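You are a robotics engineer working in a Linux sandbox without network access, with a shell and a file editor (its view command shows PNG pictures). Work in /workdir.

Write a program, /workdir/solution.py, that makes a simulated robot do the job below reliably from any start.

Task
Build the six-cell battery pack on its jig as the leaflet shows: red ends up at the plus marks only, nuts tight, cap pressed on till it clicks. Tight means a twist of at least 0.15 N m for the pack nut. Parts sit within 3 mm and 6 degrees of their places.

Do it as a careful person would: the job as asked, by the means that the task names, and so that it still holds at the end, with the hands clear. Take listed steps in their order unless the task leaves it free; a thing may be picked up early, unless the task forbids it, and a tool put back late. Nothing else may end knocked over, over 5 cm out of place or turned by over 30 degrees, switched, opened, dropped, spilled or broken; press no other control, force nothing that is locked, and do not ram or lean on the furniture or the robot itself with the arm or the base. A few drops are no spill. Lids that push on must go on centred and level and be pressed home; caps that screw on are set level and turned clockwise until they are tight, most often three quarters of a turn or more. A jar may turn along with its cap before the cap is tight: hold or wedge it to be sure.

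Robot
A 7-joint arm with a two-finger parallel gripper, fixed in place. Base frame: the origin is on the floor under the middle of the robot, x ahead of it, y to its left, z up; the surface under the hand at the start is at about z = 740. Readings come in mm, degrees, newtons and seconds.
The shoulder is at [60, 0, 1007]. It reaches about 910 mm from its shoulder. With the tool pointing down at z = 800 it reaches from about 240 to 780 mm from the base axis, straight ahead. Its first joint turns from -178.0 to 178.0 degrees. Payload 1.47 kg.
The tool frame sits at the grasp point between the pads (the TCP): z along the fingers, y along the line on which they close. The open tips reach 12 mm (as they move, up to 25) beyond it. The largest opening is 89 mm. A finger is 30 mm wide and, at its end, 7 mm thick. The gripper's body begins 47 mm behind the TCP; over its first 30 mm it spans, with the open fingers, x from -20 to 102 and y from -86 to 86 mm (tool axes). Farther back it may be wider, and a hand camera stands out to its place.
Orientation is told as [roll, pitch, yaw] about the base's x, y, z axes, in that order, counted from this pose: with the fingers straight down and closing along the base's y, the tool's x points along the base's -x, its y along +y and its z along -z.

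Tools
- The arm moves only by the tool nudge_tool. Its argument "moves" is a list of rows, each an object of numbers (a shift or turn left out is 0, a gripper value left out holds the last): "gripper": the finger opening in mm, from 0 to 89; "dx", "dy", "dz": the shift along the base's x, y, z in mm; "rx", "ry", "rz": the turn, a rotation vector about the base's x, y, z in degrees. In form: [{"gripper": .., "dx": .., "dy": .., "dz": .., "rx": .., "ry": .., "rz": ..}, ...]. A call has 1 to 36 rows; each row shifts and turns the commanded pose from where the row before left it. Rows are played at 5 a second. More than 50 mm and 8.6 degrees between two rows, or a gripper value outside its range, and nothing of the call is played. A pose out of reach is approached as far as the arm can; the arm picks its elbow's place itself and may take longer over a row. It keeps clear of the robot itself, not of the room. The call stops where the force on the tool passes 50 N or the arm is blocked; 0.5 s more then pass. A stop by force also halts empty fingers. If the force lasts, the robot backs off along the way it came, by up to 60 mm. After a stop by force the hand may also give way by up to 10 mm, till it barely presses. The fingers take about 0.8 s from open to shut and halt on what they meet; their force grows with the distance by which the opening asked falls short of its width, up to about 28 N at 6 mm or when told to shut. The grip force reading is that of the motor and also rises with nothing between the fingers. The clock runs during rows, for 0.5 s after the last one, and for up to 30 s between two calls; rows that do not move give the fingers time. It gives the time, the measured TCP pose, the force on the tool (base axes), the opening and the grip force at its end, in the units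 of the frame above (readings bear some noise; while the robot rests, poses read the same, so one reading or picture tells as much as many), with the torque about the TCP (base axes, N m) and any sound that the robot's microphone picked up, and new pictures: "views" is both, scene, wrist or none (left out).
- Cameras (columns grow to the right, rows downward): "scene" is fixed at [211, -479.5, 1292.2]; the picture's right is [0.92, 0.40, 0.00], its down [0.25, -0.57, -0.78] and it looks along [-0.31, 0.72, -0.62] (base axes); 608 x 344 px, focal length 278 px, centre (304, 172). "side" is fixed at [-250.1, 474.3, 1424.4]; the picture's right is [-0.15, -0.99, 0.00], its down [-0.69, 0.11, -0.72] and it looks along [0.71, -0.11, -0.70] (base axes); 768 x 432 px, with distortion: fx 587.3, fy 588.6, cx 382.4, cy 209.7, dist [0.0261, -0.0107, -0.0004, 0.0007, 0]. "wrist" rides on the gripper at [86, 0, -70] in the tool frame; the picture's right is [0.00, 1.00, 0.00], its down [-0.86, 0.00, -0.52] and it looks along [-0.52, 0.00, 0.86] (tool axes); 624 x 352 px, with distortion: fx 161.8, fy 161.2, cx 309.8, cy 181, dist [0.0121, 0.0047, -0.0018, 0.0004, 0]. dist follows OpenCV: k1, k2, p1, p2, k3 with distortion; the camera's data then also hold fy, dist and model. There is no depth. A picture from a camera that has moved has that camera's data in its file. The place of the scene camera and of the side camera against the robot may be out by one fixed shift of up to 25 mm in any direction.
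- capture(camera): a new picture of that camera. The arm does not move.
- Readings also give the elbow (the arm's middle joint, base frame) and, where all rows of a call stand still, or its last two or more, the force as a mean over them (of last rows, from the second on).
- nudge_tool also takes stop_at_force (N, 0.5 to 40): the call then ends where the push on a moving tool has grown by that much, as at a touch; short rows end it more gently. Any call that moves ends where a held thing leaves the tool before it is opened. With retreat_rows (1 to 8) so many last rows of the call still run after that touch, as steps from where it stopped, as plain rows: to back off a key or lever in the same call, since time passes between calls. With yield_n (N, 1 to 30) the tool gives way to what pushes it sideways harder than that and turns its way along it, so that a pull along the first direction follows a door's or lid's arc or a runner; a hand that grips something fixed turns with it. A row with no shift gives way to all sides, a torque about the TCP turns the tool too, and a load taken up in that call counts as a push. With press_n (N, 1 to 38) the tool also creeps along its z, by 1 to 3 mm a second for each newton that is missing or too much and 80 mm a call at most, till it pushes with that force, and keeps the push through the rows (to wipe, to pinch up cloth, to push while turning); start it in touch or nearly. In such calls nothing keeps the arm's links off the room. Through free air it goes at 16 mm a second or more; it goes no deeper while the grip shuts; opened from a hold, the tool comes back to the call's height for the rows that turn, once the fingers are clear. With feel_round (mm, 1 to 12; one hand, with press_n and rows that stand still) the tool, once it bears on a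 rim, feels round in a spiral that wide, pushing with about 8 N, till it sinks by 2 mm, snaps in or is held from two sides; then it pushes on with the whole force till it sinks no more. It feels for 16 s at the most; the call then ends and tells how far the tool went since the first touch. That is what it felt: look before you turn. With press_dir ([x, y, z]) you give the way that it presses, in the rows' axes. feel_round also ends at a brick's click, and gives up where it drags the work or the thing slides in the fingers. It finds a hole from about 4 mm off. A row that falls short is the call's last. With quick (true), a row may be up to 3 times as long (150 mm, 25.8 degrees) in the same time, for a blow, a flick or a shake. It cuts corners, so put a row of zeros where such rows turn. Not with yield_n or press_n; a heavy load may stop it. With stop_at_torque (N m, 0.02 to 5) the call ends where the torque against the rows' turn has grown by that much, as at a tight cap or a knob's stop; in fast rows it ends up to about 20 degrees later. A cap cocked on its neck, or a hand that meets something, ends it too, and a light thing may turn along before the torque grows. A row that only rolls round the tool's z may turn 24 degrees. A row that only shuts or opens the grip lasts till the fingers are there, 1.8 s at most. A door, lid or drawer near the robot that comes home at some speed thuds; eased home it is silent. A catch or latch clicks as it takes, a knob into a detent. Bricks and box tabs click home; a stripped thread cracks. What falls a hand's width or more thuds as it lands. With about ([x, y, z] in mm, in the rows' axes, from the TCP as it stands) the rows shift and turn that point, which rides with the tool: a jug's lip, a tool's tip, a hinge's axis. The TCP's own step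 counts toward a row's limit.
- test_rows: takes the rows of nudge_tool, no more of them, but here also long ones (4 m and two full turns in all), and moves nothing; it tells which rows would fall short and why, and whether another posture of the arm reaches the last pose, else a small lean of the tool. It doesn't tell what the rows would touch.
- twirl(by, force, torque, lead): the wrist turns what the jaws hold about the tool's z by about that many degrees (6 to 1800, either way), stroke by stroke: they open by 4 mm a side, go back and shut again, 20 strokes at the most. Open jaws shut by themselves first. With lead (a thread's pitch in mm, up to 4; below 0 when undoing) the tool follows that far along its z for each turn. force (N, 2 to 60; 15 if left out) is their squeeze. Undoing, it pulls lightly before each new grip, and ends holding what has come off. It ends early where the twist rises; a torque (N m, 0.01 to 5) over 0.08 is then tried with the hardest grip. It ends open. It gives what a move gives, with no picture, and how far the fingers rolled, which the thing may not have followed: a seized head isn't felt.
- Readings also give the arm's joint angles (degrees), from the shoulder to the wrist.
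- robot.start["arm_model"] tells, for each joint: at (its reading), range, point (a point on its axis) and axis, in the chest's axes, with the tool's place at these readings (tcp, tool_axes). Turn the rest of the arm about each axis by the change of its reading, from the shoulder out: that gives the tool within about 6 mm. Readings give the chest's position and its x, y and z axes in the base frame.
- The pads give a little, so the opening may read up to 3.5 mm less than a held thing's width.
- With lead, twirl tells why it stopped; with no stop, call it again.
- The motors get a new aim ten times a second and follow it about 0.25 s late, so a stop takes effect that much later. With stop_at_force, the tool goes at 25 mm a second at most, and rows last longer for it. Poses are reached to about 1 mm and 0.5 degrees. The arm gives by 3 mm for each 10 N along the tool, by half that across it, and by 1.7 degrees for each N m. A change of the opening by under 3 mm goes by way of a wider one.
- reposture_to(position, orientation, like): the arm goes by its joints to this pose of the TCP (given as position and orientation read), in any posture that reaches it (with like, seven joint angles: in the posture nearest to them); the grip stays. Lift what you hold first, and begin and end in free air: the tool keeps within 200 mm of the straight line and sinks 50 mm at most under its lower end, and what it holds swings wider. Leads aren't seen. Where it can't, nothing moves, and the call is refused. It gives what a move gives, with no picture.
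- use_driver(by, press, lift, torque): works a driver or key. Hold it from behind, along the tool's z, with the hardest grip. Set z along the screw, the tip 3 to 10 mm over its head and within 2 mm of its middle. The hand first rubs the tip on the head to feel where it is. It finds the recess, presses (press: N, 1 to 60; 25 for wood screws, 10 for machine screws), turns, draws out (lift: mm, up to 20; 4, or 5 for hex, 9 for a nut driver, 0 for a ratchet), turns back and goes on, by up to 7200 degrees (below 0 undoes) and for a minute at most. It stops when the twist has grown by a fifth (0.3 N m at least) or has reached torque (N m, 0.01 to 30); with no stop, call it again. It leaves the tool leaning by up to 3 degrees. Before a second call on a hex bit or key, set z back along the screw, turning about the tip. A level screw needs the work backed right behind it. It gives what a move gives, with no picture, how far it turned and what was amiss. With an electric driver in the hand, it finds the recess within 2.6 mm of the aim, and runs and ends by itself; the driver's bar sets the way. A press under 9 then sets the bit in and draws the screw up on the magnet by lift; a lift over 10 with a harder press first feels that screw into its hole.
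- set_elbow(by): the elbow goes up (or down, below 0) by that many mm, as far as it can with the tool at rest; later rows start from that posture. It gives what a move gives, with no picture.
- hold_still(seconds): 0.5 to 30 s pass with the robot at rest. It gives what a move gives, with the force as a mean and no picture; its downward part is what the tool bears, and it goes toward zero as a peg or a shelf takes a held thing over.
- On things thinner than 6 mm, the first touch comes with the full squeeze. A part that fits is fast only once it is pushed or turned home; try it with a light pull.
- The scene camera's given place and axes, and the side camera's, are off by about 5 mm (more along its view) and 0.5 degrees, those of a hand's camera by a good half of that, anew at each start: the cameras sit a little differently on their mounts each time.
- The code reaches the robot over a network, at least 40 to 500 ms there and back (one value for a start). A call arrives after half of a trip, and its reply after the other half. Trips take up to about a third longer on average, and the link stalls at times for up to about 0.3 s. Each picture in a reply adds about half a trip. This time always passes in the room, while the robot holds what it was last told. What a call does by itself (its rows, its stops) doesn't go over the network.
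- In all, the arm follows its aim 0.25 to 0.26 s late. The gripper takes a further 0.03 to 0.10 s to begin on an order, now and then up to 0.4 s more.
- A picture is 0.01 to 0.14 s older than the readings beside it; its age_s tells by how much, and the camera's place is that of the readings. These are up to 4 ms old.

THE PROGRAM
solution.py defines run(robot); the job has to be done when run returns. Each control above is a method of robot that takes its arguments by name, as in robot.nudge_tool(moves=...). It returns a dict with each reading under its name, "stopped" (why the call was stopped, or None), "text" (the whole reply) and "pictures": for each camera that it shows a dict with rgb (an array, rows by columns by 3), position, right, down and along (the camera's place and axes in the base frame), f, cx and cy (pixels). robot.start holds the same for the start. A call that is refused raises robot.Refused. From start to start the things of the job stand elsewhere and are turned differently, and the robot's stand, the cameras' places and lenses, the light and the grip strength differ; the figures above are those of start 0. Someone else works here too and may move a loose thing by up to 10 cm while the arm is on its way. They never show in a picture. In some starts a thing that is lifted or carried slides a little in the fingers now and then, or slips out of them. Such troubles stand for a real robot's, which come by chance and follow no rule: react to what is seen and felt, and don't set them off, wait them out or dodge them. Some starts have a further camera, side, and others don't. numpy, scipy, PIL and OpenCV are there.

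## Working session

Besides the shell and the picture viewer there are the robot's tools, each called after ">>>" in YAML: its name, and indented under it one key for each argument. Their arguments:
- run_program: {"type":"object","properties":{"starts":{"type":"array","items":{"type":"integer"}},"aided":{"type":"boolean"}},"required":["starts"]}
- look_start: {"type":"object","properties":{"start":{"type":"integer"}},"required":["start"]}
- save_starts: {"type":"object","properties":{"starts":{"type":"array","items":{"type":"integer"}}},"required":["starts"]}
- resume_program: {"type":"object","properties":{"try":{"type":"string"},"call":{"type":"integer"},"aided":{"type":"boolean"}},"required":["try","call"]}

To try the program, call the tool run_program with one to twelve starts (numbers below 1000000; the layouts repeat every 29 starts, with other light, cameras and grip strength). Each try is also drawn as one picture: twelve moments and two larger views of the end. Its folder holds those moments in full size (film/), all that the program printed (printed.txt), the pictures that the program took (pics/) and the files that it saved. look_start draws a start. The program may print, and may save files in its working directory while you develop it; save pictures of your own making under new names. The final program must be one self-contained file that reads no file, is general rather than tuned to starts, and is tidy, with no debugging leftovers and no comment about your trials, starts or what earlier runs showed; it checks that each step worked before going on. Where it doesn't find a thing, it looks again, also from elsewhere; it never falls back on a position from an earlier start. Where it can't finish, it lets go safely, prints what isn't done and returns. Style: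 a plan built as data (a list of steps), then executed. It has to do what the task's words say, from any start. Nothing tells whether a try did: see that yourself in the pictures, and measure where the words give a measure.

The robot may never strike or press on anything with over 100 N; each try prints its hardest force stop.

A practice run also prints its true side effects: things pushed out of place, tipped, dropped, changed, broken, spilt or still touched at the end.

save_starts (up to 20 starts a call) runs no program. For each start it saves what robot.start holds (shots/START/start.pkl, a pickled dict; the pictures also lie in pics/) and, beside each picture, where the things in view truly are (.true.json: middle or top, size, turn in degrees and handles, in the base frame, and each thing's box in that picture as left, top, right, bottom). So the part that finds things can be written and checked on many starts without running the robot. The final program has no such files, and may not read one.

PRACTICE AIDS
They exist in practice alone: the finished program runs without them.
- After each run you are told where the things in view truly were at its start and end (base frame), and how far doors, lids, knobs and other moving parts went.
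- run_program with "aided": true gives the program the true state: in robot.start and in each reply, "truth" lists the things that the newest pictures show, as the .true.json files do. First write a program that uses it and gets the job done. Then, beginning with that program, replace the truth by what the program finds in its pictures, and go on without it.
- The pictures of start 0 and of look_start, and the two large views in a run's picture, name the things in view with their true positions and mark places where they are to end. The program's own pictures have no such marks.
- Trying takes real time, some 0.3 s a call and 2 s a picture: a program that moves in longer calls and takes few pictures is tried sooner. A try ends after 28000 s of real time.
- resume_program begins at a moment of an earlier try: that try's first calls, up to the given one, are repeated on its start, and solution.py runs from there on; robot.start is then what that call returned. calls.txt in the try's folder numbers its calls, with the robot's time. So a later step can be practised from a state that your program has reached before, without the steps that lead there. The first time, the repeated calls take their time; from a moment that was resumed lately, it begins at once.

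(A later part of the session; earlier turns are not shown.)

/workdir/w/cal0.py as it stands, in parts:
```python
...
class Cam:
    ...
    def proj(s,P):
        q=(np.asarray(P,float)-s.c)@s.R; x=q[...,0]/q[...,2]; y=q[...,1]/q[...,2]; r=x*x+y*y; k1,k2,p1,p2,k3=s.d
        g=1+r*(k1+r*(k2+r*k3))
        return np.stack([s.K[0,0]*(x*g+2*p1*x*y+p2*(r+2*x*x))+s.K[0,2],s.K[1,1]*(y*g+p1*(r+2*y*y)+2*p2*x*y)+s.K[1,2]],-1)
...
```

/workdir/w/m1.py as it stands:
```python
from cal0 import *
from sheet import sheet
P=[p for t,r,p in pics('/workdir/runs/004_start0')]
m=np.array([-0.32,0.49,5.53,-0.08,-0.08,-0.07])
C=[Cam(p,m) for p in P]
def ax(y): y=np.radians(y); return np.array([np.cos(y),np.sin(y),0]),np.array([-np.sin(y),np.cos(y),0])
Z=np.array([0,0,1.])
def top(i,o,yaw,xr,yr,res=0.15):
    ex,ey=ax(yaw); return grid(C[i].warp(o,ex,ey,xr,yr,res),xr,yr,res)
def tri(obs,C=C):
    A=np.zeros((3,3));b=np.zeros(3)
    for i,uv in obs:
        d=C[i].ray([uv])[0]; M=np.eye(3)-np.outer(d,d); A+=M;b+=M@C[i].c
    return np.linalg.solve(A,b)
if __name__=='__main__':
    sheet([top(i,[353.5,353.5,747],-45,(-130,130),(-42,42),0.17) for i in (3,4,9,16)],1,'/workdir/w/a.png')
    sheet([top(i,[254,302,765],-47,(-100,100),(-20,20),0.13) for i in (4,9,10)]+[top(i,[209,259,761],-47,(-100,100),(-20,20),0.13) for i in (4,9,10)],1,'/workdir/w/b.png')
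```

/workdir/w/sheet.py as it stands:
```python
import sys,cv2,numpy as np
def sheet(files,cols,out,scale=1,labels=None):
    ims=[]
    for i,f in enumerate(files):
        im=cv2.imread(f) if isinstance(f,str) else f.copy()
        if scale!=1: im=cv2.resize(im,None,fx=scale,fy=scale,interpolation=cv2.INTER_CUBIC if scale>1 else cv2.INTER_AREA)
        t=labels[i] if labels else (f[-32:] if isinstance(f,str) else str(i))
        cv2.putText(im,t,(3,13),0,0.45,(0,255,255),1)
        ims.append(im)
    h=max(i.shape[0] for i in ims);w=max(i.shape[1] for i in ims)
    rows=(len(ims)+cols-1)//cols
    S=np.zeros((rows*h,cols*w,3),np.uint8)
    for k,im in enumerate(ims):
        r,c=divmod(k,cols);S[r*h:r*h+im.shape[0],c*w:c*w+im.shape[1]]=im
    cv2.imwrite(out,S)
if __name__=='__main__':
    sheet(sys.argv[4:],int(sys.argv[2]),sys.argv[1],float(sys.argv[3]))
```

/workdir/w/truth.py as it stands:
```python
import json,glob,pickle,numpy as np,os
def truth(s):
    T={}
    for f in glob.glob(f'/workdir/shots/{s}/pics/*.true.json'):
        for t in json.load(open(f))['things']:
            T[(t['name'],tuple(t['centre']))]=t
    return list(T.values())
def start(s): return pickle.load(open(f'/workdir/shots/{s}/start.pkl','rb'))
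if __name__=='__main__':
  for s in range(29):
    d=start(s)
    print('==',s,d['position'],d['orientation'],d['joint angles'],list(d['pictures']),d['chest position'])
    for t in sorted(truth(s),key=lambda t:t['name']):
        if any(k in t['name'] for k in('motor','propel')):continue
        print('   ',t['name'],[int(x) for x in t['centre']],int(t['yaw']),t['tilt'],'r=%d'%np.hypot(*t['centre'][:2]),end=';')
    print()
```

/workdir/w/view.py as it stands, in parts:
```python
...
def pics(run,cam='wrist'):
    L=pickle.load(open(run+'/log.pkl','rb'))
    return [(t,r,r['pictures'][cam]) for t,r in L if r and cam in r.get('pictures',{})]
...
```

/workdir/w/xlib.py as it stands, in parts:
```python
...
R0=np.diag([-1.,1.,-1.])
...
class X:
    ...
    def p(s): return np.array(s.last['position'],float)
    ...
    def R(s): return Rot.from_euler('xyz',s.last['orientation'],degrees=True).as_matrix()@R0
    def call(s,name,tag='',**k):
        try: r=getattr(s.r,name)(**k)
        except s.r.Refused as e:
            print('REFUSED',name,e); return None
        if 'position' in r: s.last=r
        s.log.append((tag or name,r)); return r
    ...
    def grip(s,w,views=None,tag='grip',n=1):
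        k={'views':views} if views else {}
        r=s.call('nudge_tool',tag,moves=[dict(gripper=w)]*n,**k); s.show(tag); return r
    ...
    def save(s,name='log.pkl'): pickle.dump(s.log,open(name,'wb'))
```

View /workdir/w/a.png

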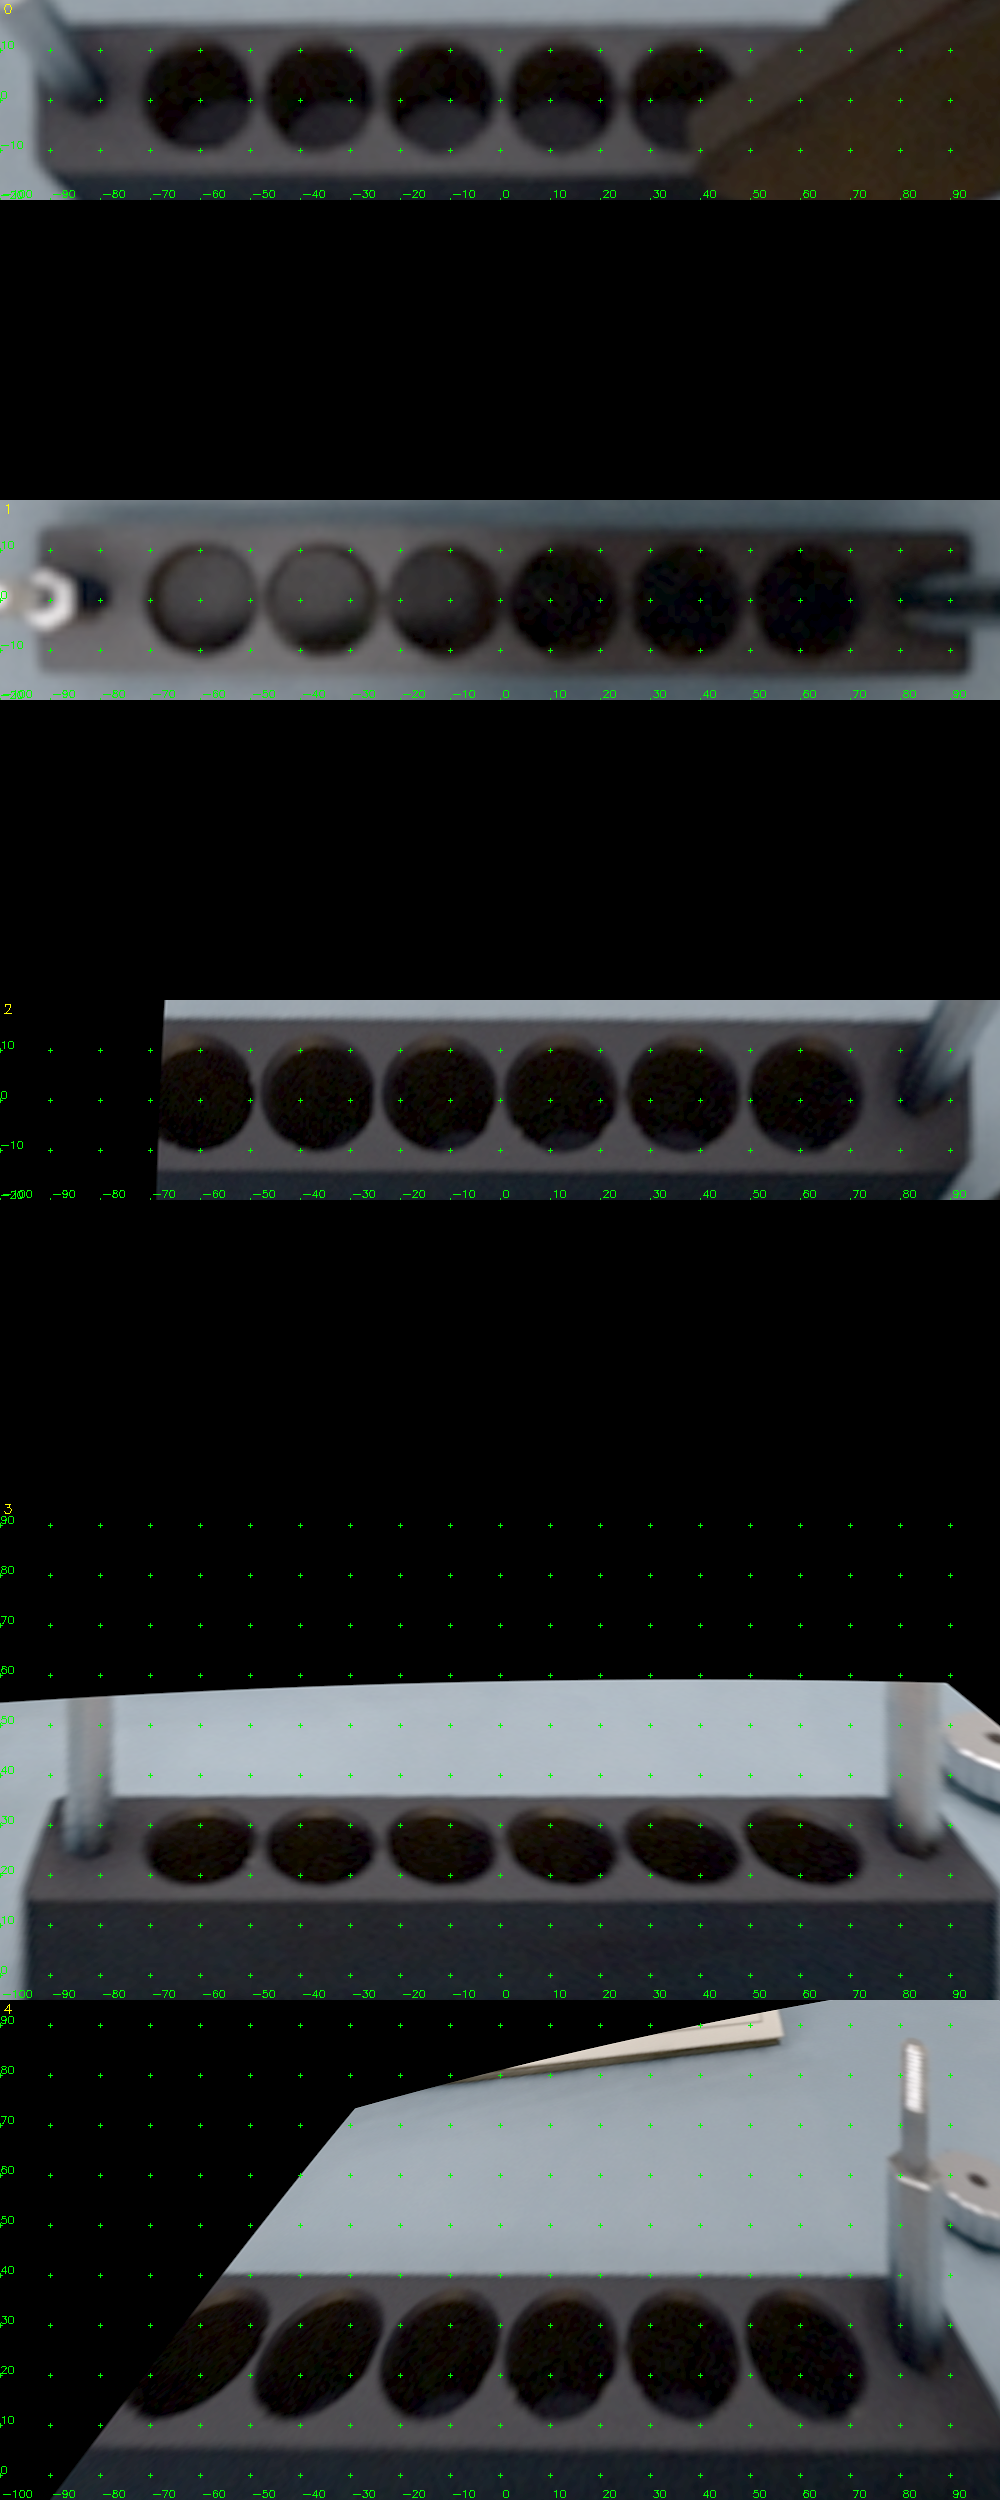

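View /workdir/w/b.png

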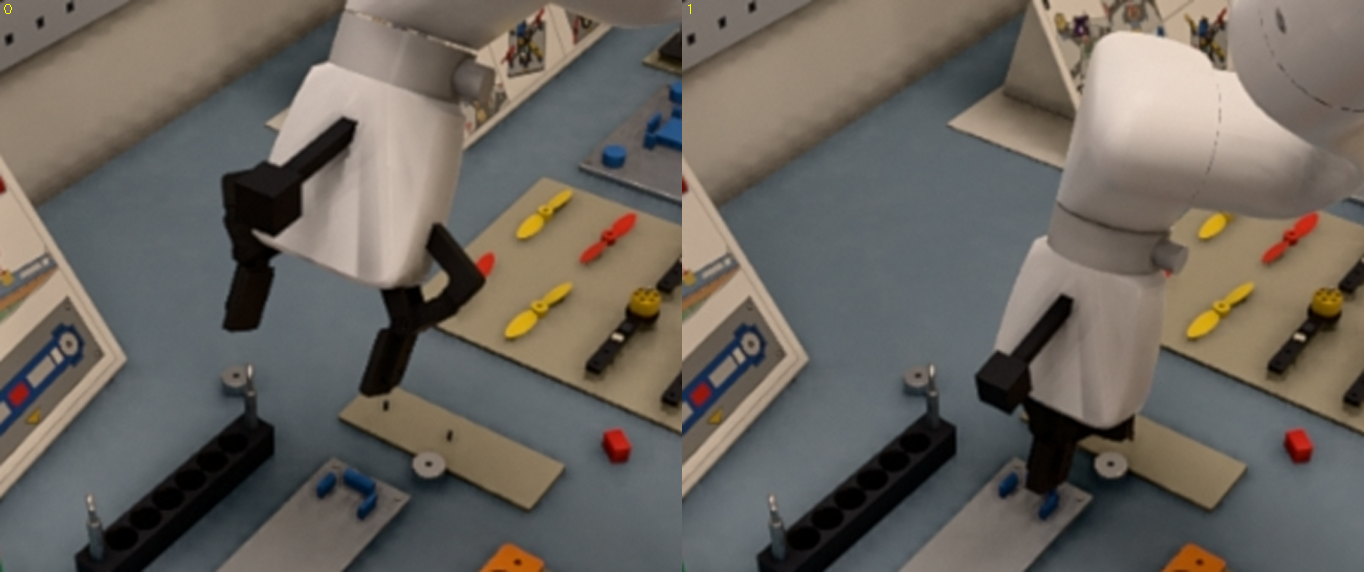

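```bash
cd /workdir/w; cat > m3.py <<'E'
from truth import *
from xlib import *
for s in list(range(0,29,2))+[29,58]:
    d=start(s);p=d['pictures']['wrist'];R=Rot.from_euler('xyz',d['orientation'],degrees=True).as_matrix()@R0
    print(s,np.round(R.T@(p['position']-d['position']),1),np.round(R.T@p['along'],3),p['rgb'].shape,p['f'],p.get('fy'),p['cx'],p['cy'],p.get('dist'),list(d['pictures']),d['pictures']['scene']['position'],d['arm_model']['point'][0],d['gripper_width'])
E
python3 m3.py; python3 - <<'E'
import sys; sys.path.insert(0,'/workdir/w')
from truth import *
from sheet import sheet
sheet([start(s)['pictures']['wrist']['rgb'][:,:,::-1].copy() for s in (2,5,9,10,13,14,17,19,22,24,26,27)],3,'/workdir/w/a.png',0.8)
E
cat > e2.py <<'E'
def run(robot):
    x=X(robot)
    cmd=[x.p,x.R]
    def mv(d,w=(0,0,0),n=1,still=0,tag='',**k):
        d=np.array(d,float);w=np.array(w,float)
        rows=[dict(dx=d[0]/n,dy=d[1]/n,dz=d[2]/n,rx=w[0]/n,ry=w[1]/n,rz=w[2]/n) for i in range(n)]+[dict(dx=0.)]*still
        r=x.call('nudge_tool',tag,moves=rows,**k)
        cmd[0]=cmd[0]+d; cmd[1]=Rot.from_rotvec(w,degrees=True).as_matrix()@cmd[1]
        print(tag,np.round(d,1),w,'e',np.round(x.p-cmd[0],1),np.round(Rot.from_matrix(x.R@cmd[1].T).as_rotvec(degrees=True),1),r['position'],r['force'],r['time_s'],r['stopped'] or '')
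        return r
    try:
        mv(np.array([343,400,850])-x.p,(0,0,-45),8)
        mv((0,0,0),still=2); mv((0,0,0),still=5)
        for d in ((.3,0,0),(0,.3,0),(0,0,.3)):
            for sg in (1,-1):
                for i in range(5): mv(np.array(d)*sg)
        for sg in (1,-1):
            for i in range(4): mv((0,0,0),(0,0,.2*sg))
        for i in range(6): mv((0,0,-3),n=1,tag='down')
        mv((0,0,20));mv((0,0,-20),n=10,tag='slow');mv((0,0,20));mv((0,0,-20),n=1,tag='fast')
        mv((0,0,-40),n=2)
        for w in (89,60,45,30,20,0):
            x.grip(w,n=2)
            r=mv((0,0,-40),n=20,stop_at_force=3,tag='touch'); print(r['text'][:60].replace('\n',' '))
            r=mv((0,0,0),still=3,tag='rest'); cmd[0]=x.p
            mv((0,0,20),tag='up')
    finally: x.save()
E
cat xlib.py e2.py > ../solution.py
```

```text
0 [ 86.6  -0.4 -70.2] [-0.519 -0.     0.855] (352, 624, 3) 161.8 161.2 309.8 181.0 [ 0.0121  0.0047 -0.0018  0.0004  0.    ] ['scene', 'wrist', 'side'] [ 211.  -479.5 1292.2] [60.0, 0.0, 0.0] 88.7
2 [ 85.8  -0.5 -69.9] [-0.517  0.001  0.856] (352, 624, 3) 161.8 161.2 309.8 181.0 [ 0.0121  0.0047 -0.0018  0.0004  0.    ] ['scene', 'wrist', 'side'] [  50.7  637.7 1444.2] [60.0, 0.0, 0.0] 88.6
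4 [ 86.9  -0.6 -69.9] [-0.516 -0.     0.857] (352, 624, 3) 161.8 161.2 309.8 181.0 [ 0.0121  0.0047 -0.0018  0.0004  0.    ] ['scene', 'wrist', 'side'] [ 400.4  631.3 1288.4] [60.0, 0.0, 0.0] 88.8
6 [ 85.6   0.3 -69.8] [-0.518  0.     0.856] (352, 624, 3) 161.8 161.2 309.8 181.0 [ 0.0121  0.0047 -0.0018  0.0004  0.    ] ['scene', 'wrist', 'side'] [  57.9 -484.2 1447.5] [60.0, 0.0, 0.0] 88.8
8 [ 87.    0.  -69.7] [-0.517 -0.001  0.856] (352, 624, 3) 161.8 161.2 309.8 181.0 [ 0.0121  0.0047 -0.0018  0.0004  0.    ] ['scene', 'wrist', 'side'] [ 204.1 -479.1 1298.6] [60.0, 0.0, 0.0] 88.8
10 [ 86.6  -0.5 -70. ] [-0.517  0.001  0.856] (352, 624, 3) 161.8 161.2 309.8 181.0 [ 0.0121  0.0047 -0.0018  0.0004  0.    ] ['scene', 'wrist', 'side'] [ 216.4 -630.1 1289.9] [60.0, 0.0, 0.0] 88.8
12 [ 86.6  -0.7 -70. ] [-0.516 -0.002  0.856] (352, 624, 3) 161.8 161.2 309.8 181.0 [ 0.0121  0.0047 -0.0018  0.0004  0.    ] ['scene', 'wrist', 'side'] [ 206.1 -475.6 1304.3] [60.0, 0.0, 0.0] 88.8
14 [ 87.   -0.3 -70. ] [-0.518  0.     0.855] (352, 624, 3) 161.8 161.2 309.8 181.0 [ 0.0121  0.0047 -0.0018  0.0004  0.    ] ['scene', 'wrist', 'side'] [ 389.8  636.9 1446.8] [60.0, 0.0, 0.0] 88.7
16 [ 85.9  -0.5 -70. ] [-0.517 -0.     0.856] (352, 624, 3) 161.8 161.2 309.8 181.0 [ 0.0121  0.0047 -0.0018  0.0004  0.    ] ['scene', 'wrist', 'side'] [ 213.4  482.5 1448.4] [60.0, 0.0, 0.0] 88.8
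18 [ 87.1   0.  -69.9] [-0.516 -0.     0.857] (352, 624, 3) 161.8 161.2 309.8 181.0 [ 0.0121  0.0047 -0.0018  0.0004  0.    ] ['scene', 'wrist', 'side'] [ 238.3 -481.1 1298.6] [60.0, 0.0, 0.0] 88.6
20 [ 86.5   0.2 -69.8] [-0.518 -0.001  0.856] (352, 624, 3) 161.8 161.2 309.8 181.0 [ 0.0121  0.0047 -0.0018  0.0004  0.    ] ['scene', 'wrist', 'side'] [  72.9  643.3 1294.3] [60.0, 0.0, 0.0] 89.0
22 [ 85.7   0.  -69.8] [-0.516 -0.     0.857] (352, 624, 3) 161.8 161.2 309.8 181.0 [ 0.0121  0.0047 -0.0018  0.0004  0.    ] ['scene', 'wrist', 'side'] [ 402.2  633.1 1447.1] [60.0, 0.0, 0.0] 89.2
24 [ 86.7   0.5 -69.9] [-0.517  0.001  0.856] (352, 624, 3) 161.8 161.2 309.8 181.0 [ 0.0121  0.0047 -0.0018  0.0004  0.    ] ['scene', 'wrist', 'side'] [ 220.6 -477.4 1452.6] [60.0, 0.0, 0.0] 88.7
26 [ 86.6   0.5 -70. ] [-0.516 -0.001  0.857] (352, 624, 3) 161.8 161.2 309.8 181.0 [ 0.0121  0.0047 -0.0018  0.0004  0.    ] ['scene', 'wrist', 'side'] [ 214.5 -478.9 1451.5] [60.0, 0.0, 0.0] 88.6
28 [ 86.5  -0.9 -70. ] [-0.516  0.001  0.857] (352, 624, 3) 161.8 161.2 309.8 181.0 [ 0.0121  0.0047 -0.0018  0.0004  0.    ] ['scene', 'wrist', 'side'] [  68.9  489.1 1451.6] [60.0, 0.0, 0.0] 89.1
29 [ 86.5   0.7 -70.1] [-0.518  0.001  0.855] (352, 624, 3) 161.8 161.2 309.8 181.0 [ 0.0121  0.0047 -0.0018  0.0004  0.    ] ['scene', 'wrist', 'side'] [ 416.  -631.3 1455.5] [60.0, 0.0, 0.0] 88.7
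58 [ 86.6  -0.7 -69.9] [-0.518 -0.001  0.855] (352, 624, 3) 161.8 161.2 309.8 181.0 [ 0.0121  0.0047 -0.0018  0.0004  0.    ] ['scene', 'wrist', 'side'] [ 406.9  636.9 1285.6] [60.0, 0.0, 0.0] 88.5
```

>>> run_program:
  starts: [0]

```text
start 0: the program ran to its end; ended at 98 s after 76 calls; force stops 0; side effects: none; picture: runs/005_start0/film.png
truly, at the start (base frame, mm): cell holder middle [413.0, 462.0, 783.0], turned 134.0 degrees; battery cell middle [136.0, 498.0, 780.0], turned -45.0 degrees; battery cell middle [173.0, 461.0, 780.0], turned -45.0 degrees; battery cell middle [231.0, 642.0, 775.0], turned -150.0 degrees; battery cell middle [209.0, 498.0, 780.0], turned -45.0 degrees; battery cell middle [341.0, 594.0, 775.0], turned 63.0 degrees; battery cell middle [246.0, 535.0, 780.0], turned -45.0 degrees; cell spacer middle [254.0, 302.0, 760.0], turned -47.0 degrees; contact board middle [209.0, 259.0, 763.0], turned -47.0 degrees; pack nut middle [423.0, 276.0, 747.0], turned -124.0 degrees; pack nut middle [545.0, 406.0, 746.0], turned -143.0 degrees; connector cap middle [425.0, 131.0, 748.0], turned -177.0 degrees; red motor arm middle [493.0, 44.0, 770.0], turned -45.0 degrees; yellow motor arm middle [539.0, 90.0, 770.0], turned -45.0 degrees; nut board middle [454.0, 253.0, 747.0], turned -45.0 degrees; yellow propeller middle [593.0, 143.0, 750.0], turned -47.0 degrees
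truly, at the end (base frame, mm): cell holder middle [413.0, 462.0, 783.0], turned 134.0 degrees; battery cell middle [136.0, 498.0, 780.0], turned -45.0 degrees; battery cell middle [173.0, 461.0, 780.0], turned -45.0 degrees; battery cell middle [231.0, 642.0, 775.0], turned -150.0 degrees; battery cell middle [209.0, 498.0, 780.0], turned -45.0 degrees; battery cell middle [341.0, 594.0, 775.0], turned 63.0 degrees; battery cell middle [246.0, 535.0, 780.0], turned -45.0 degrees; cell spacer middle [254.0, 302.0, 760.0], turned -47.0 degrees; contact board middle [209.0, 259.0, 763.0], turned -47.0 degrees; pack nut middle [423.0, 276.0, 747.0], turned -124.0 degrees; pack nut middle [545.0, 406.0, 746.0], turned -143.0 degrees; connector cap middle [425.0, 131.0, 748.0], turned -177.0 degrees; pack parts board middle [231.0, 280.0, 747.0], turned -47.0 degrees; nut board middle [454.0, 253.0, 747.0], turned -45.0 degrees; cell stand middle [191.0, 516.0, 750.0], turned -45.0 degrees; battery pack leaflet middle [472.0, 691.0, 873.0], turned -35.0 degrees
9.5, 771.8] [-0.2, -1.1, -0.1] 75.8 
up [ 0.  0. 20.] [0. 0. 0.] e [-1.5 -0.2 -0.2] [0.1 0.1 0.2] [342.4, 399.3, 791.6] [0.2, -0.3, 0.0] 76.8 
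grip t 78.2 [342.7, 399.4, 791.7] [0.0, 0.2, -44.8]  F [0.0, -0.3, -0.2] T [0.04, -0.02, 0.0] w 30.1 0.1 J [101.6, 28.7, -48.4, 122.3, 32.4, 42.5, -103.3]  {'mean force': [0.13, -0.05, 0.23], "joints allow a turn about the tool's z of": [300.0, -90.0]}
touch [  0.   0. -40.] [0. 0. 0.] e [-1.1  0.8 21.3] [0.1 0.2 0.2] [342.8, 400.3, 773.1] [0.0, -0.6, -0.4] 81.2 stopped in row 11: the force on the tool changed by as much as was asked; the commanded pose now lies on the row's line, as far along as the tool got
time_s: 81.2 position: [342.8, 400.3, 773.1] orientation: [-
rest [0. 0. 0.] [0. 0. 0.] e [-0.9  0.7 21.3] [0.1 0.1 0.2] [343.0, 400.2, 773.1] [0.4, 0.4, 0.3] 82.7 
up [ 0.  0. 20.] [0. 0. 0.] e [-0.2 -0.2 -0.7] [0.2 0.2 0.2] [342.8, 400.0, 792.4] [-0.8, 0.9, 0.5] 83.7 
grip t 85.0 [343.2, 399.7, 792.2] [0.0, 0.2, -44.8]  F [0.7, 0.0, 0.2] T [0.02, -0.02, -0.01] w 19.9 0.0 J [100.8, 28.3, -47.6, 122.3, 31.7, 42.3, -102.8]  {'mean force': [0.16, 0.11, 0.24], "joints allow a turn about the tool's z of": [300.0, -90.0]}
touch [  0.   0. -40.] [0. 0. 0.] e [ 1.  -0.8 20.2] [0.1 0.2 0.1] [344.0, 399.4, 773.3] [0.2, 0.0, 0.6] 88.2 stopped in row 12: the force on the tool changed by as much as was asked; the commanded pose now lies on the row's line, as far along as the tool got
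time_s: 88.2 position: [344.0, 399.4, 773.3] orientation: [-
rest [0. 0. 0.] [0. 0. 0.] e [ 1.  -0.7 20.2] [0.1 0.1 0.1] [344.0, 399.5, 773.3] [1.0, -0.9, 0.2] 89.8 
up [ 0.  0. 20.] [0. 0. 0.] e [-0.9  0.4 -0.5] [0.2 0.2 0.2] [343.1, 399.9, 792.8] [-0.8, -0.5, 0.5] 90.7 
grip t 92.3 [343.4, 399.9, 792.7] [0.0, 0.2, -44.9]  F [0.8, 0.6, 0.6] T [0.02, -0.03, 0.02] w 0.1 23.3 J [100.0, 27.8, -46.8, 122.3, 30.8, 42.1, -102.3]  {'mean force': [0.0, -0.18, -0.02], "joints allow a turn about the tool's z of": [300.0, -90.0]}
touch [  0.   0. -40.] [0. 0. 0.] e [-1.  -0.1 19.2] [0.1 0.2 0.2] [343.0, 399.4, 772.5] [-0.4, -0.2, 0.5] 95.5 stopped in row 12: the force on the tool changed by as much as was asked; the commanded pose now lies on the row's line, as far along as the tool got
time_s: 95.5 position: [343.0, 399.4, 772.5] orientation: [-
rest [0. 0. 0.] [0. 0. 0.] e [-0.9 -0.1 19.3] [0.1 0.1 0.2] [343.1, 399.4, 772.6] [0.1, 0.3, 1.3] 97.1 
up [ 0.  0. 20.] [0. 0. 0.] e [-0.3  0.1 -1.5] [0.1 0.1 0.2] [342.8, 399.5, 791.1] [0.0, -0.3, -0.3] 98.1
```

View /workdir/w/a.png

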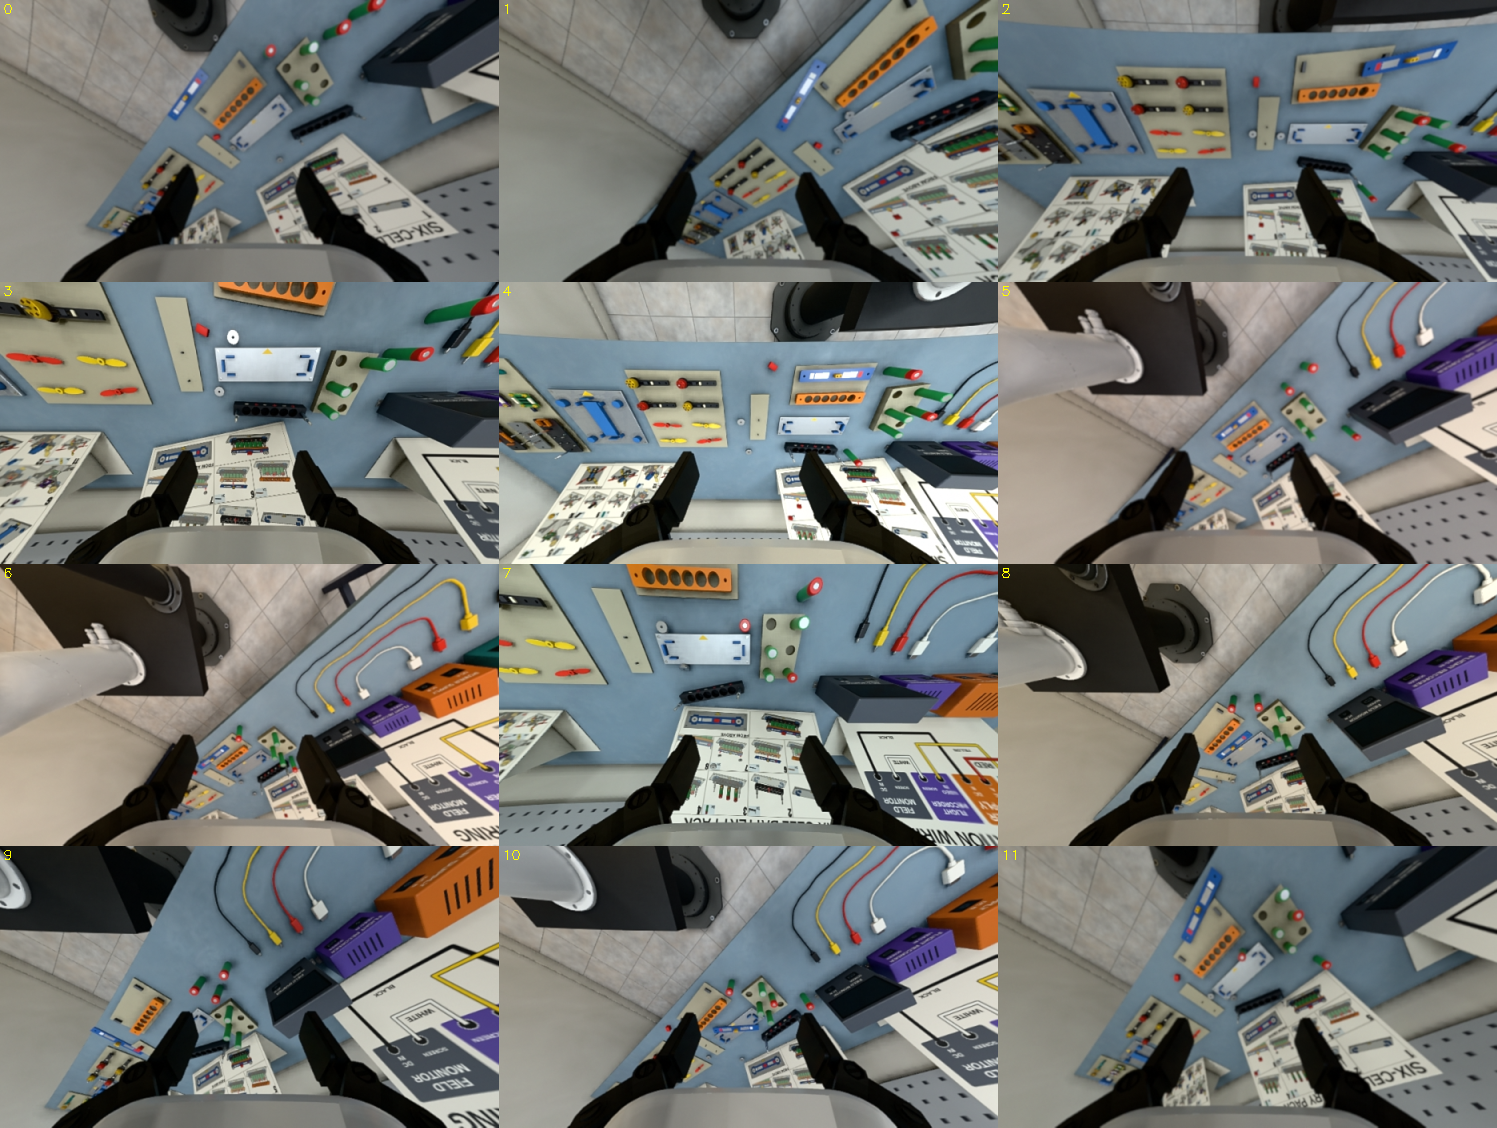

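```bash
cd /workdir; grep -v '^grip' runs/005_start0/printed.txt | sed 's/\. /.0 /g; s/  */ /g' | cut -c1-200
```

```text
 [-101.0 269.5 -156.3] [ 0.0 0.0 -45.] e [ 0.7 0.6 -2.8] [-0.1 0.1 0.0 ] [343.7, 400.6, 847.2] [-0.7, -0.4, 0.3] 2.3 
 [0.0 0.0 0.] [0.0 0.0 0.] e [-0.3 0.6 -3.3] [0.1 0.2 0.2] [342.7, 400.6, 846.7] [-0.2, -0.4, 0.4] 3.7 
 [0.0 0.0 0.] [0.0 0.0 0.] e [-0.3 0.6 -3.3] [0.1 0.2 0.2] [342.7, 400.6, 846.7] [-0.7, 0.8, 0.3] 5.6 
 [0.3 0.0 0.0 ] [0.0 0.0 0.] e [ 0.4 1.2 -2.1] [0.1 0.2 0.2] [343.7, 401.2, 847.9] [0.0, -0.7, 0.5] 6.6 
 [0.3 0.0 0.0 ] [0.0 0.0 0.] e [ 0.5 0.2 -1.2] [0.1 0.2 0.2] [344.1, 400.2, 848.8] [0.1, 0.1, 0.3] 7.6 
 [0.3 0.0 0.0 ] [0.0 0.0 0.] e [ 0.2 -0.1 -0.2] [0.1 0.2 0.2] [344.1, 399.9, 849.8] [0.5, 0.9, 0.0] 8.5 
 [0.3 0.0 0.0 ] [0.0 0.0 0.] e [-0.1 0.0 -0.3] [0.1 0.2 0.2] [344.1, 400.0, 849.7] [-0.4, 0.2, 0.1] 9.5 
 [0.3 0.0 0.0 ] [0.0 0.0 0.] e [-0.4 0.0 -0.2] [0.1 0.2 0.2] [344.1, 400.0, 849.8] [-0.7, 0.5, -0.3] 10.5 
 [-0.3 -0.0 -0.0 ] [0.0 0.0 0.] e [-0.2 0.1 0.8] [0.1 0.2 0.2] [344.0, 400.1, 850.8] [0.5, 0.0, 0.0] 11.5 
 [-0.3 -0.0 -0.0 ] [0.0 0.0 0.] e [0.1 0.2 0.7] [0.1 0.2 0.2] [344.0, 400.2, 850.7] [0.0, 0.1, -0.6] 12.4 
 [-0.3 -0.0 -0.0 ] [0.0 0.0 0.] e [0.4 0.2 0.7] [0.1 0.2 0.2] [344.0, 400.2, 850.7] [0.0, 0.2, 0.7] 13.4 
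 [-0.3 -0.0 -0.0 ] [0.0 0.0 0.] e [0.7 0.2 0.7] [0.1 0.2 0.2] [344.0, 400.2, 850.7] [-0.1, -0.6, -0.1] 14.4 
 [-0.3 -0.0 -0.0 ] [0.0 0.0 0.] e [1.0 0.2 0.7] [0.1 0.2 0.2] [344.0, 400.2, 850.7] [0.0, 0.0, -0.4] 15.4 
 [0.0 0.3 0.0 ] [0.0 0.0 0.] e [ 1.0 -0.1 0.7] [0.1 0.2 0.2] [344.0, 400.2, 850.7] [0.5, 0.4, -0.6] 16.4 
 [0.0 0.3 0.0 ] [0.0 0.0 0.] e [0.7 0.5 0.7] [0.1 0.2 0.2] [343.7, 401.1, 850.7] [0.2, 0.7, 0.6] 17.4 
 [0.0 0.3 0.0 ] [0.0 0.0 0.] e [0.7 0.2 0.8] [0.1 0.2 0.2] [343.7, 401.1, 850.8] [-0.2, 0.5, 0.2] 18.4 
 [0.0 0.3 0.0 ] [0.0 0.0 0.] e [ 0.7 -0.1 0.7] [0.1 0.2 0.2] [343.7, 401.1, 850.7] [0.6, 0.8, 0.2] 19.3 
 [0.0 0.3 0.0 ] [0.0 0.0 0.] e [ 0.1 0.4 -0.6] [0.1 0.2 0.2] [343.1, 401.9, 849.4] [0.7, -1.0, -0.3] 20.3 
 [-0.0 -0.3 -0.0 ] [0.0 0.0 0.] e [ 0.2 0.8 -0.3] [0.1 0.2 0.2] [343.2, 402.0, 849.7] [0.4, 0.5, 0.0] 21.3 
 [-0.0 -0.3 -0.0 ] [0.0 0.0 0.] e [ 0.6 0.2 -0.1] [0.1 0.2 0.2] [343.6, 401.1, 849.9] [-0.3, -0.4, 0.2] 22.2 
 [-0.0 -0.3 -0.0 ] [0.0 0.0 0.] e [ 0.5 0.6 -0.2] [0.1 0.2 0.2] [343.5, 401.2, 849.8] [0.3, 0.6, -0.5] 23.2 
 [-0.0 -0.3 -0.0 ] [0.0 0.0 0.] e [0.2 0.8 0.4] [0.1 0.2 0.2] [343.2, 401.1, 850.4] [-0.2, 0.3, 0.4] 24.2 
 [-0.0 -0.3 -0.0 ] [0.0 0.0 0.] e [0.3 1.2 0.4] [0.1 0.2 0.2] [343.3, 401.2, 850.4] [0.3, -0.5, 0.7] 25.1 
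 [0.0 0.0 0.3] [0.0 0.0 0.] e [0.3 1.2 0.1] [0.1 0.2 0.2] [343.3, 401.2, 850.4] [0.0, -0.3, 0.4] 26.2 
 [0.0 0.0 0.3] [0.0 0.0 0.] e [0.2 0.9 0.8] [0.1 0.2 0.2] [343.2, 400.9, 851.4] [-0.3, 0.7, -0.5] 27.2 
 [0.0 0.0 0.3] [0.0 0.0 0.] e [0.2 0.9 0.4] [0.1 0.2 0.2] [343.2, 400.9, 851.3] [-0.7, 0.3, -0.2] 28.1 
 [0.0 0.0 0.3] [0.0 0.0 0.] e [0.2 0.9 0.1] [0.1 0.2 0.2] [343.2, 400.9, 851.3] [0.5, 0.1, 0.1] 29.1 
 [0.0 0.0 0.3] [0.0 0.0 0.] e [0.7 0.0 0.8] [0.1 0.2 0.2] [343.7, 400.0, 852.3] [-0.4, 0.2, 0.4] 30.1 
 [-0.0 -0.0 -0.3] [0.0 0.0 0.] e [0.8 0.0 1.0 ] [0.1 0.2 0.2] [343.8, 400.0, 852.2] [0.2, 0.9, 0.0] 31.1 
 [-0.0 -0.0 -0.3] [0.0 0.0 0.] e [0.5 0.0 0.5] [0.1 0.2 0.2] [343.5, 400.0, 851.4] [0.1, 0.3, 0.1] 32.0 
 [-0.0 -0.0 -0.3] [0.0 0.0 0.] e [0.5 0.1 0.8] [0.1 0.2 0.2] [343.5, 400.1, 851.4] [0.2, 0.3, -1.1] 33.0 
 [-0.0 -0.0 -0.3] [0.0 0.0 0.] e [ 0.6 -0.3 -0.2] [0.1 0.2 0.2] [343.6, 399.7, 850.1] [-0.3, -0.1, -0.5] 34.0 
 [-0.0 -0.0 -0.3] [0.0 0.0 0.] e [ 0.6 -0.2 0.1] [0.1 0.2 0.2] [343.6, 399.8, 850.1] [0.1, -0.5, 0.4] 34.9 
 [0.0 0.0 0.] [0.0 0.0 0.2] e [ 0.6 -0.2 0.1] [0.1 0.2 0.0 ] [343.6, 399.8, 850.1] [0.6, -0.2, 0.3] 35.9 
 [0.0 0.0 0.] [0.0 0.0 0.2] e [ 0.6 -0.2 0.1] [ 0.1 0.2 -0.2] [343.6, 399.8, 850.1] [-0.3, 0.0, 0.4] 36.9 
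 [0.0 0.0 0.] [0.0 0.0 0.2] e [ 0.6 -0.2 0.2] [0.1 0.2 0.1] [343.6, 399.8, 850.2] [0.8, 0.1, -0.3] 37.9 
 [0.0 0.0 0.] [0.0 0.0 0.2] e [ 0.6 -0.2 0.1] [ 0.1 0.2 -0.1] [343.6, 399.8, 850.1] [-0.3, -0.1, 0.2] 38.9 
 [0.0 0.0 0.] [ 0.0 0.0 -0.2] e [-0.3 -0.5 1.6] [0.1 0.1 0.1] [342.7, 399.5, 851.6] [0.6, 0.5, 0.1] 39.8 
 [0.0 0.0 0.] [ 0.0 0.0 -0.2] e [ 0.3 -0.2 0.8] [0.1 0.2 0.3] [343.3, 399.8, 850.8] [-0.5, 1.9, 0.3] 40.8 
 [0.0 0.0 0.] [ 0.0 0.0 -0.2] e [ 0.2 -0.2 0.8] [0.1 0.2 0.0 ] [343.2, 399.8, 850.8] [-0.6, 0.3, -0.7] 41.8 
 [0.0 0.0 0.] [ 0.0 0.0 -0.2] e [ 0.3 -0.2 0.8] [0.1 0.2 0.2] [343.3, 399.8, 850.8] [-0.3, 0.7, -0.8] 42.7 
down [ 0.0 0.0 -3.] [0.0 0.0 0.] e [ 0.4 -1.0 0.3] [0.1 0.2 0.2] [343.4, 399.0, 847.3] [0.2, 0.0, -0.6] 43.7 
down [ 0.0 0.0 -3.] [0.0 0.0 0.] e [ 0.4 -0.8 0.6] [0.1 0.2 0.2] [343.4, 399.2, 844.6] [0.4, 0.4, -0.4] 44.7 
down [ 0.0 0.0 -3.] [0.0 0.0 0.] e [ 0.7 -0.8 0.9] [0.1 0.2 0.2] [343.7, 399.2, 841.9] [0.8, 0.2, 0.2] 45.6 
down [ 0.0 0.0 -3.] [0.0 0.0 0.] e [0.3 0.4 0.5] [0.1 0.2 0.2] [343.3, 400.4, 838.5] [0.1, -0.6, -0.8] 46.6 
down [ 0.0 0.0 -3.] [0.0 0.0 0.] e [-0.6 -0.3 0.5] [0.1 0.2 0.2] [342.4, 399.7, 835.5] [0.0, -0.3, -0.2] 47.6 
down [ 0.0 0.0 -3.] [0.0 0.0 0.] e [0.2 0.5 0.5] [0.1 0.2 0.2] [343.2, 400.5, 832.5] [0.0, 0.5, 0.4] 48.6 
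 [ 0.0 0.0 20.] [0.0 0.0 0.] e [-0.3 0.4 0.1] [0.1 0.1 0.2] [342.7, 400.4, 852.1] [0.5, -0.4, -0.6] 49.5 
slow [ 0.0 0.0 -20.] [0.0 0.0 0.] e [ 1.0 -0.2 0.9] [0.1 0.2 0.2] [344.0, 399.8, 832.9] [0.2, 0.5, 0.5] 52.3 
 [ 0.0 0.0 20.] [0.0 0.0 0.] e [ 1.5 -0.9 1.0 ] [0.1 0.1 0.2] [344.5, 399.1, 853.0] [0.3, -0.8, -1.0] 53.3 
fast [ 0.0 0.0 -20.] [0.0 0.0 0.] e [ 1.3 -1.0 0.8] [0.1 0.2 0.1] [344.3, 399.0, 832.8] [0.6, -0.5, 0.1] 54.2 
 [ 0.0 0.0 -40.] [0.0 0.0 0.] e [ 0.9 -0.6 -0.4] [0.1 0.2 0.2] [343.9, 399.4, 791.6] [0.6, -0.8, -0.3] 55.5 
touch [ 0.0 0.0 -40.] [0.0 0.0 0.] e [0.4 1.0 0.5] [0.1 0.2 0.2] [343.4, 401.0, 752.5] [0.3, -0.8, -0.5] 61.5 
time_s: 61.5 position: [343.4, 401.0, 752.5] orientation: [-
rest [0.0 0.0 0.] [0.0 0.0 0.] e [0.4 0.8 0.5] [0.1 0.2 0.2] [343.4, 400.8, 752.5] [-0.6, -0.3, 0.0] 63.1 
up [ 0.0 0.0 20.] [0.0 0.0 0.] e [ 0.0 -0.8 0.1] [0.1 0.2 0.2] [343.4, 400.0, 772.6] [0.2, 0.8, 0.0] 64.2 
touch [ 0.0 0.0 -40.] [0.0 0.0 0.] e [ 0.4 -0.9 36.6] [0.1 0.2 0.2] [343.8, 399.9, 769.1] [0.0, -0.6, 0.3] 67.2 stopped in row 4: the force on the tool changed by as much as was asked; the commanded p
time_s: 67.2 position: [343.8, 399.9, 769.1] orientation: [-
rest [0.0 0.0 0.] [0.0 0.0 0.] e [ 0.3 -0.9 36.6] [0.1 0.2 0.2] [343.7, 399.9, 769.1] [0.2, 0.0, 0.9] 68.8 
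up [ 0.0 0.0 20.] [0.0 0.0 0.] e [ 0.5 -1.2 0.4] [0.1 0.1 0.2] [344.2, 398.7, 789.5] [0.0, -1.2, 1.1] 69.9 
touch [ 0.0 0.0 -40.] [0.0 0.0 0.] e [ 0.2 -0.4 22.6] [0.1 0.2 0.2] [343.9, 399.5, 771.7] [-0.8, 0.0, 1.5] 74.3 stopped in row 11: the force on the tool changed by as much as was asked; the commanded 
time_s: 74.3 position: [343.9, 399.5, 771.7] orientation: [-
rest [0.0 0.0 0.] [0.0 0.0 0.] e [ 0.2 -0.4 22.7] [0.1 0.1 0.1] [343.9, 399.5, 771.8] [-0.2, -1.1, -0.1] 75.8 
up [ 0.0 0.0 20.] [0.0 0.0 0.] e [-1.5 -0.2 -0.2] [0.1 0.1 0.2] [342.4, 399.3, 791.6] [0.2, -0.3, 0.0] 76.8 
touch [ 0.0 0.0 -40.] [0.0 0.0 0.] e [-1.1 0.8 21.3] [0.1 0.2 0.2] [342.8, 400.3, 773.1] [0.0, -0.6, -0.4] 81.2 stopped in row 11: the force on the tool changed by as much as was asked; the commanded 
time_s: 81.2 position: [342.8, 400.3, 773.1] orientation: [-
rest [0.0 0.0 0.] [0.0 0.0 0.] e [-0.9 0.7 21.3] [0.1 0.1 0.2] [343.0, 400.2, 773.1] [0.4, 0.4, 0.3] 82.7 
up [ 0.0 0.0 20.] [0.0 0.0 0.] e [-0.2 -0.2 -0.7] [0.2 0.2 0.2] [342.8, 400.0, 792.4] [-0.8, 0.9, 0.5] 83.7 
touch [ 0.0 0.0 -40.] [0.0 0.0 0.] e [ 1.0 -0.8 20.2] [0.1 0.2 0.1] [344.0, 399.4, 773.3] [0.2, 0.0, 0.6] 88.2 stopped in row 12: the force on the tool changed by as much as was asked; the commanded p
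time_s: 88.2 position: [344.0, 399.4, 773.3] orientation: [-
rest [0.0 0.0 0.] [0.0 0.0 0.] e [ 1.0 -0.7 20.2] [0.1 0.1 0.1] [344.0, 399.5, 773.3] [1.0, -0.9, 0.2] 89.8 
up [ 0.0 0.0 20.] [0.0 0.0 0.] e [-0.9 0.4 -0.5] [0.2 0.2 0.2] [343.1, 399.9, 792.8] [-0.8, -0.5, 0.5] 90.7 
touch [ 0.0 0.0 -40.] [0.0 0.0 0.] e [-1.0 -0.1 19.2] [0.1 0.2 0.2] [343.0, 399.4, 772.5] [-0.4, -0.2, 0.5] 95.5 stopped in row 12: the force on the tool changed by as much as was asked; the commanded
time_s: 95.5 position: [343.0, 399.4, 772.5] orientation: [-
rest [0.0 0.0 0.] [0.0 0.0 0.] e [-0.9 -0.1 19.3] [0.1 0.1 0.2] [343.1, 399.4, 772.6] [0.1, 0.3, 1.3] 97.1 
up [ 0.0 0.0 20.] [0.0 0.0 0.] e [-0.3 0.1 -1.5] [0.1 0.1 0.2] [342.8, 399.5, 791.1] [0.0, -0.3, -0.3] 98.1 
```

```bash
cd /workdir/w; cat > m4.py <<'E'
from m1 import *
from xlib import R0
for t,d,p in pics('/workdir/runs/004_start0')[:22:2]:
    R=Rot.from_euler('xyz',d['orientation'],degrees=True).as_matrix()@R0
    print(np.round(R.T@(p['position']-d['position']),1),np.round(R.T@p['along'],3),np.round(R.T@p['right'],3),p['age_s'])
def crop(i,P,h=22,sc=7):
    u,v=C[i].proj(np.array(P,float)); return cv2.resize(cv2.getRectSubPix(C[i].rgb,(2*h,2*h),(float(u),float(v))),None,fx=sc,fy=sc,interpolation=cv2.INTER_CUBIC)[:,:,::-1].copy()
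sheet([crop(14,[423,276,747],35,4.4),crop(12,[545,406,746],35,4.4),crop(4,[545,406,746]),crop(14,[425,131,748]),crop(12,[409,333,752],40,3.85),crop(10,[276,465,752],40,3.85),crop(3,[341,594,800]),crop(8,[209,498,810])],4,'a.png')
E
python3 m4.py
```

```text
[ 86.6  -0.4 -70.2] [-0.519 -0.     0.855] [0. 1. 0.] 0.031
[ 86.3  -0.6 -69.6] [-0.519  0.001  0.855] [ 0.001  1.    -0.001] 0.039
[ 86.3  -0.4 -69.9] [-0.519  0.     0.855] [-0.001  1.    -0.001] 0.017
[ 86.1  -0.6 -70.1] [-0.518  0.001  0.856] [ 0.     1.    -0.001] 0.029
[ 85.9  -0.8 -69.7] [-0.518  0.     0.855] [-0.     1.    -0.001] 0.037
[ 86.3  -0.3 -70.2] [-0.518  0.001  0.855] [ 0.001  1.    -0.   ] 0.038
[ 86.2  -0.4 -69.9] [-0.518  0.001  0.855] [ 0.001  1.    -0.001] 0.022
[ 86.4  -0.2 -69.9] [-0.518  0.     0.855] [-0.  1. -0.] 0.032
[ 86.3  -0.4 -69.6] [-0.519  0.     0.855] [ 0.     1.    -0.001] 0.017
[ 86.5  -0.5 -69.7] [-0.519  0.     0.855] [-0.001  1.    -0.001] 0.023
[ 86.7  -0.2 -70. ] [-0.519 -0.001  0.855] [-0.001  1.     0.   ] 0.045
```

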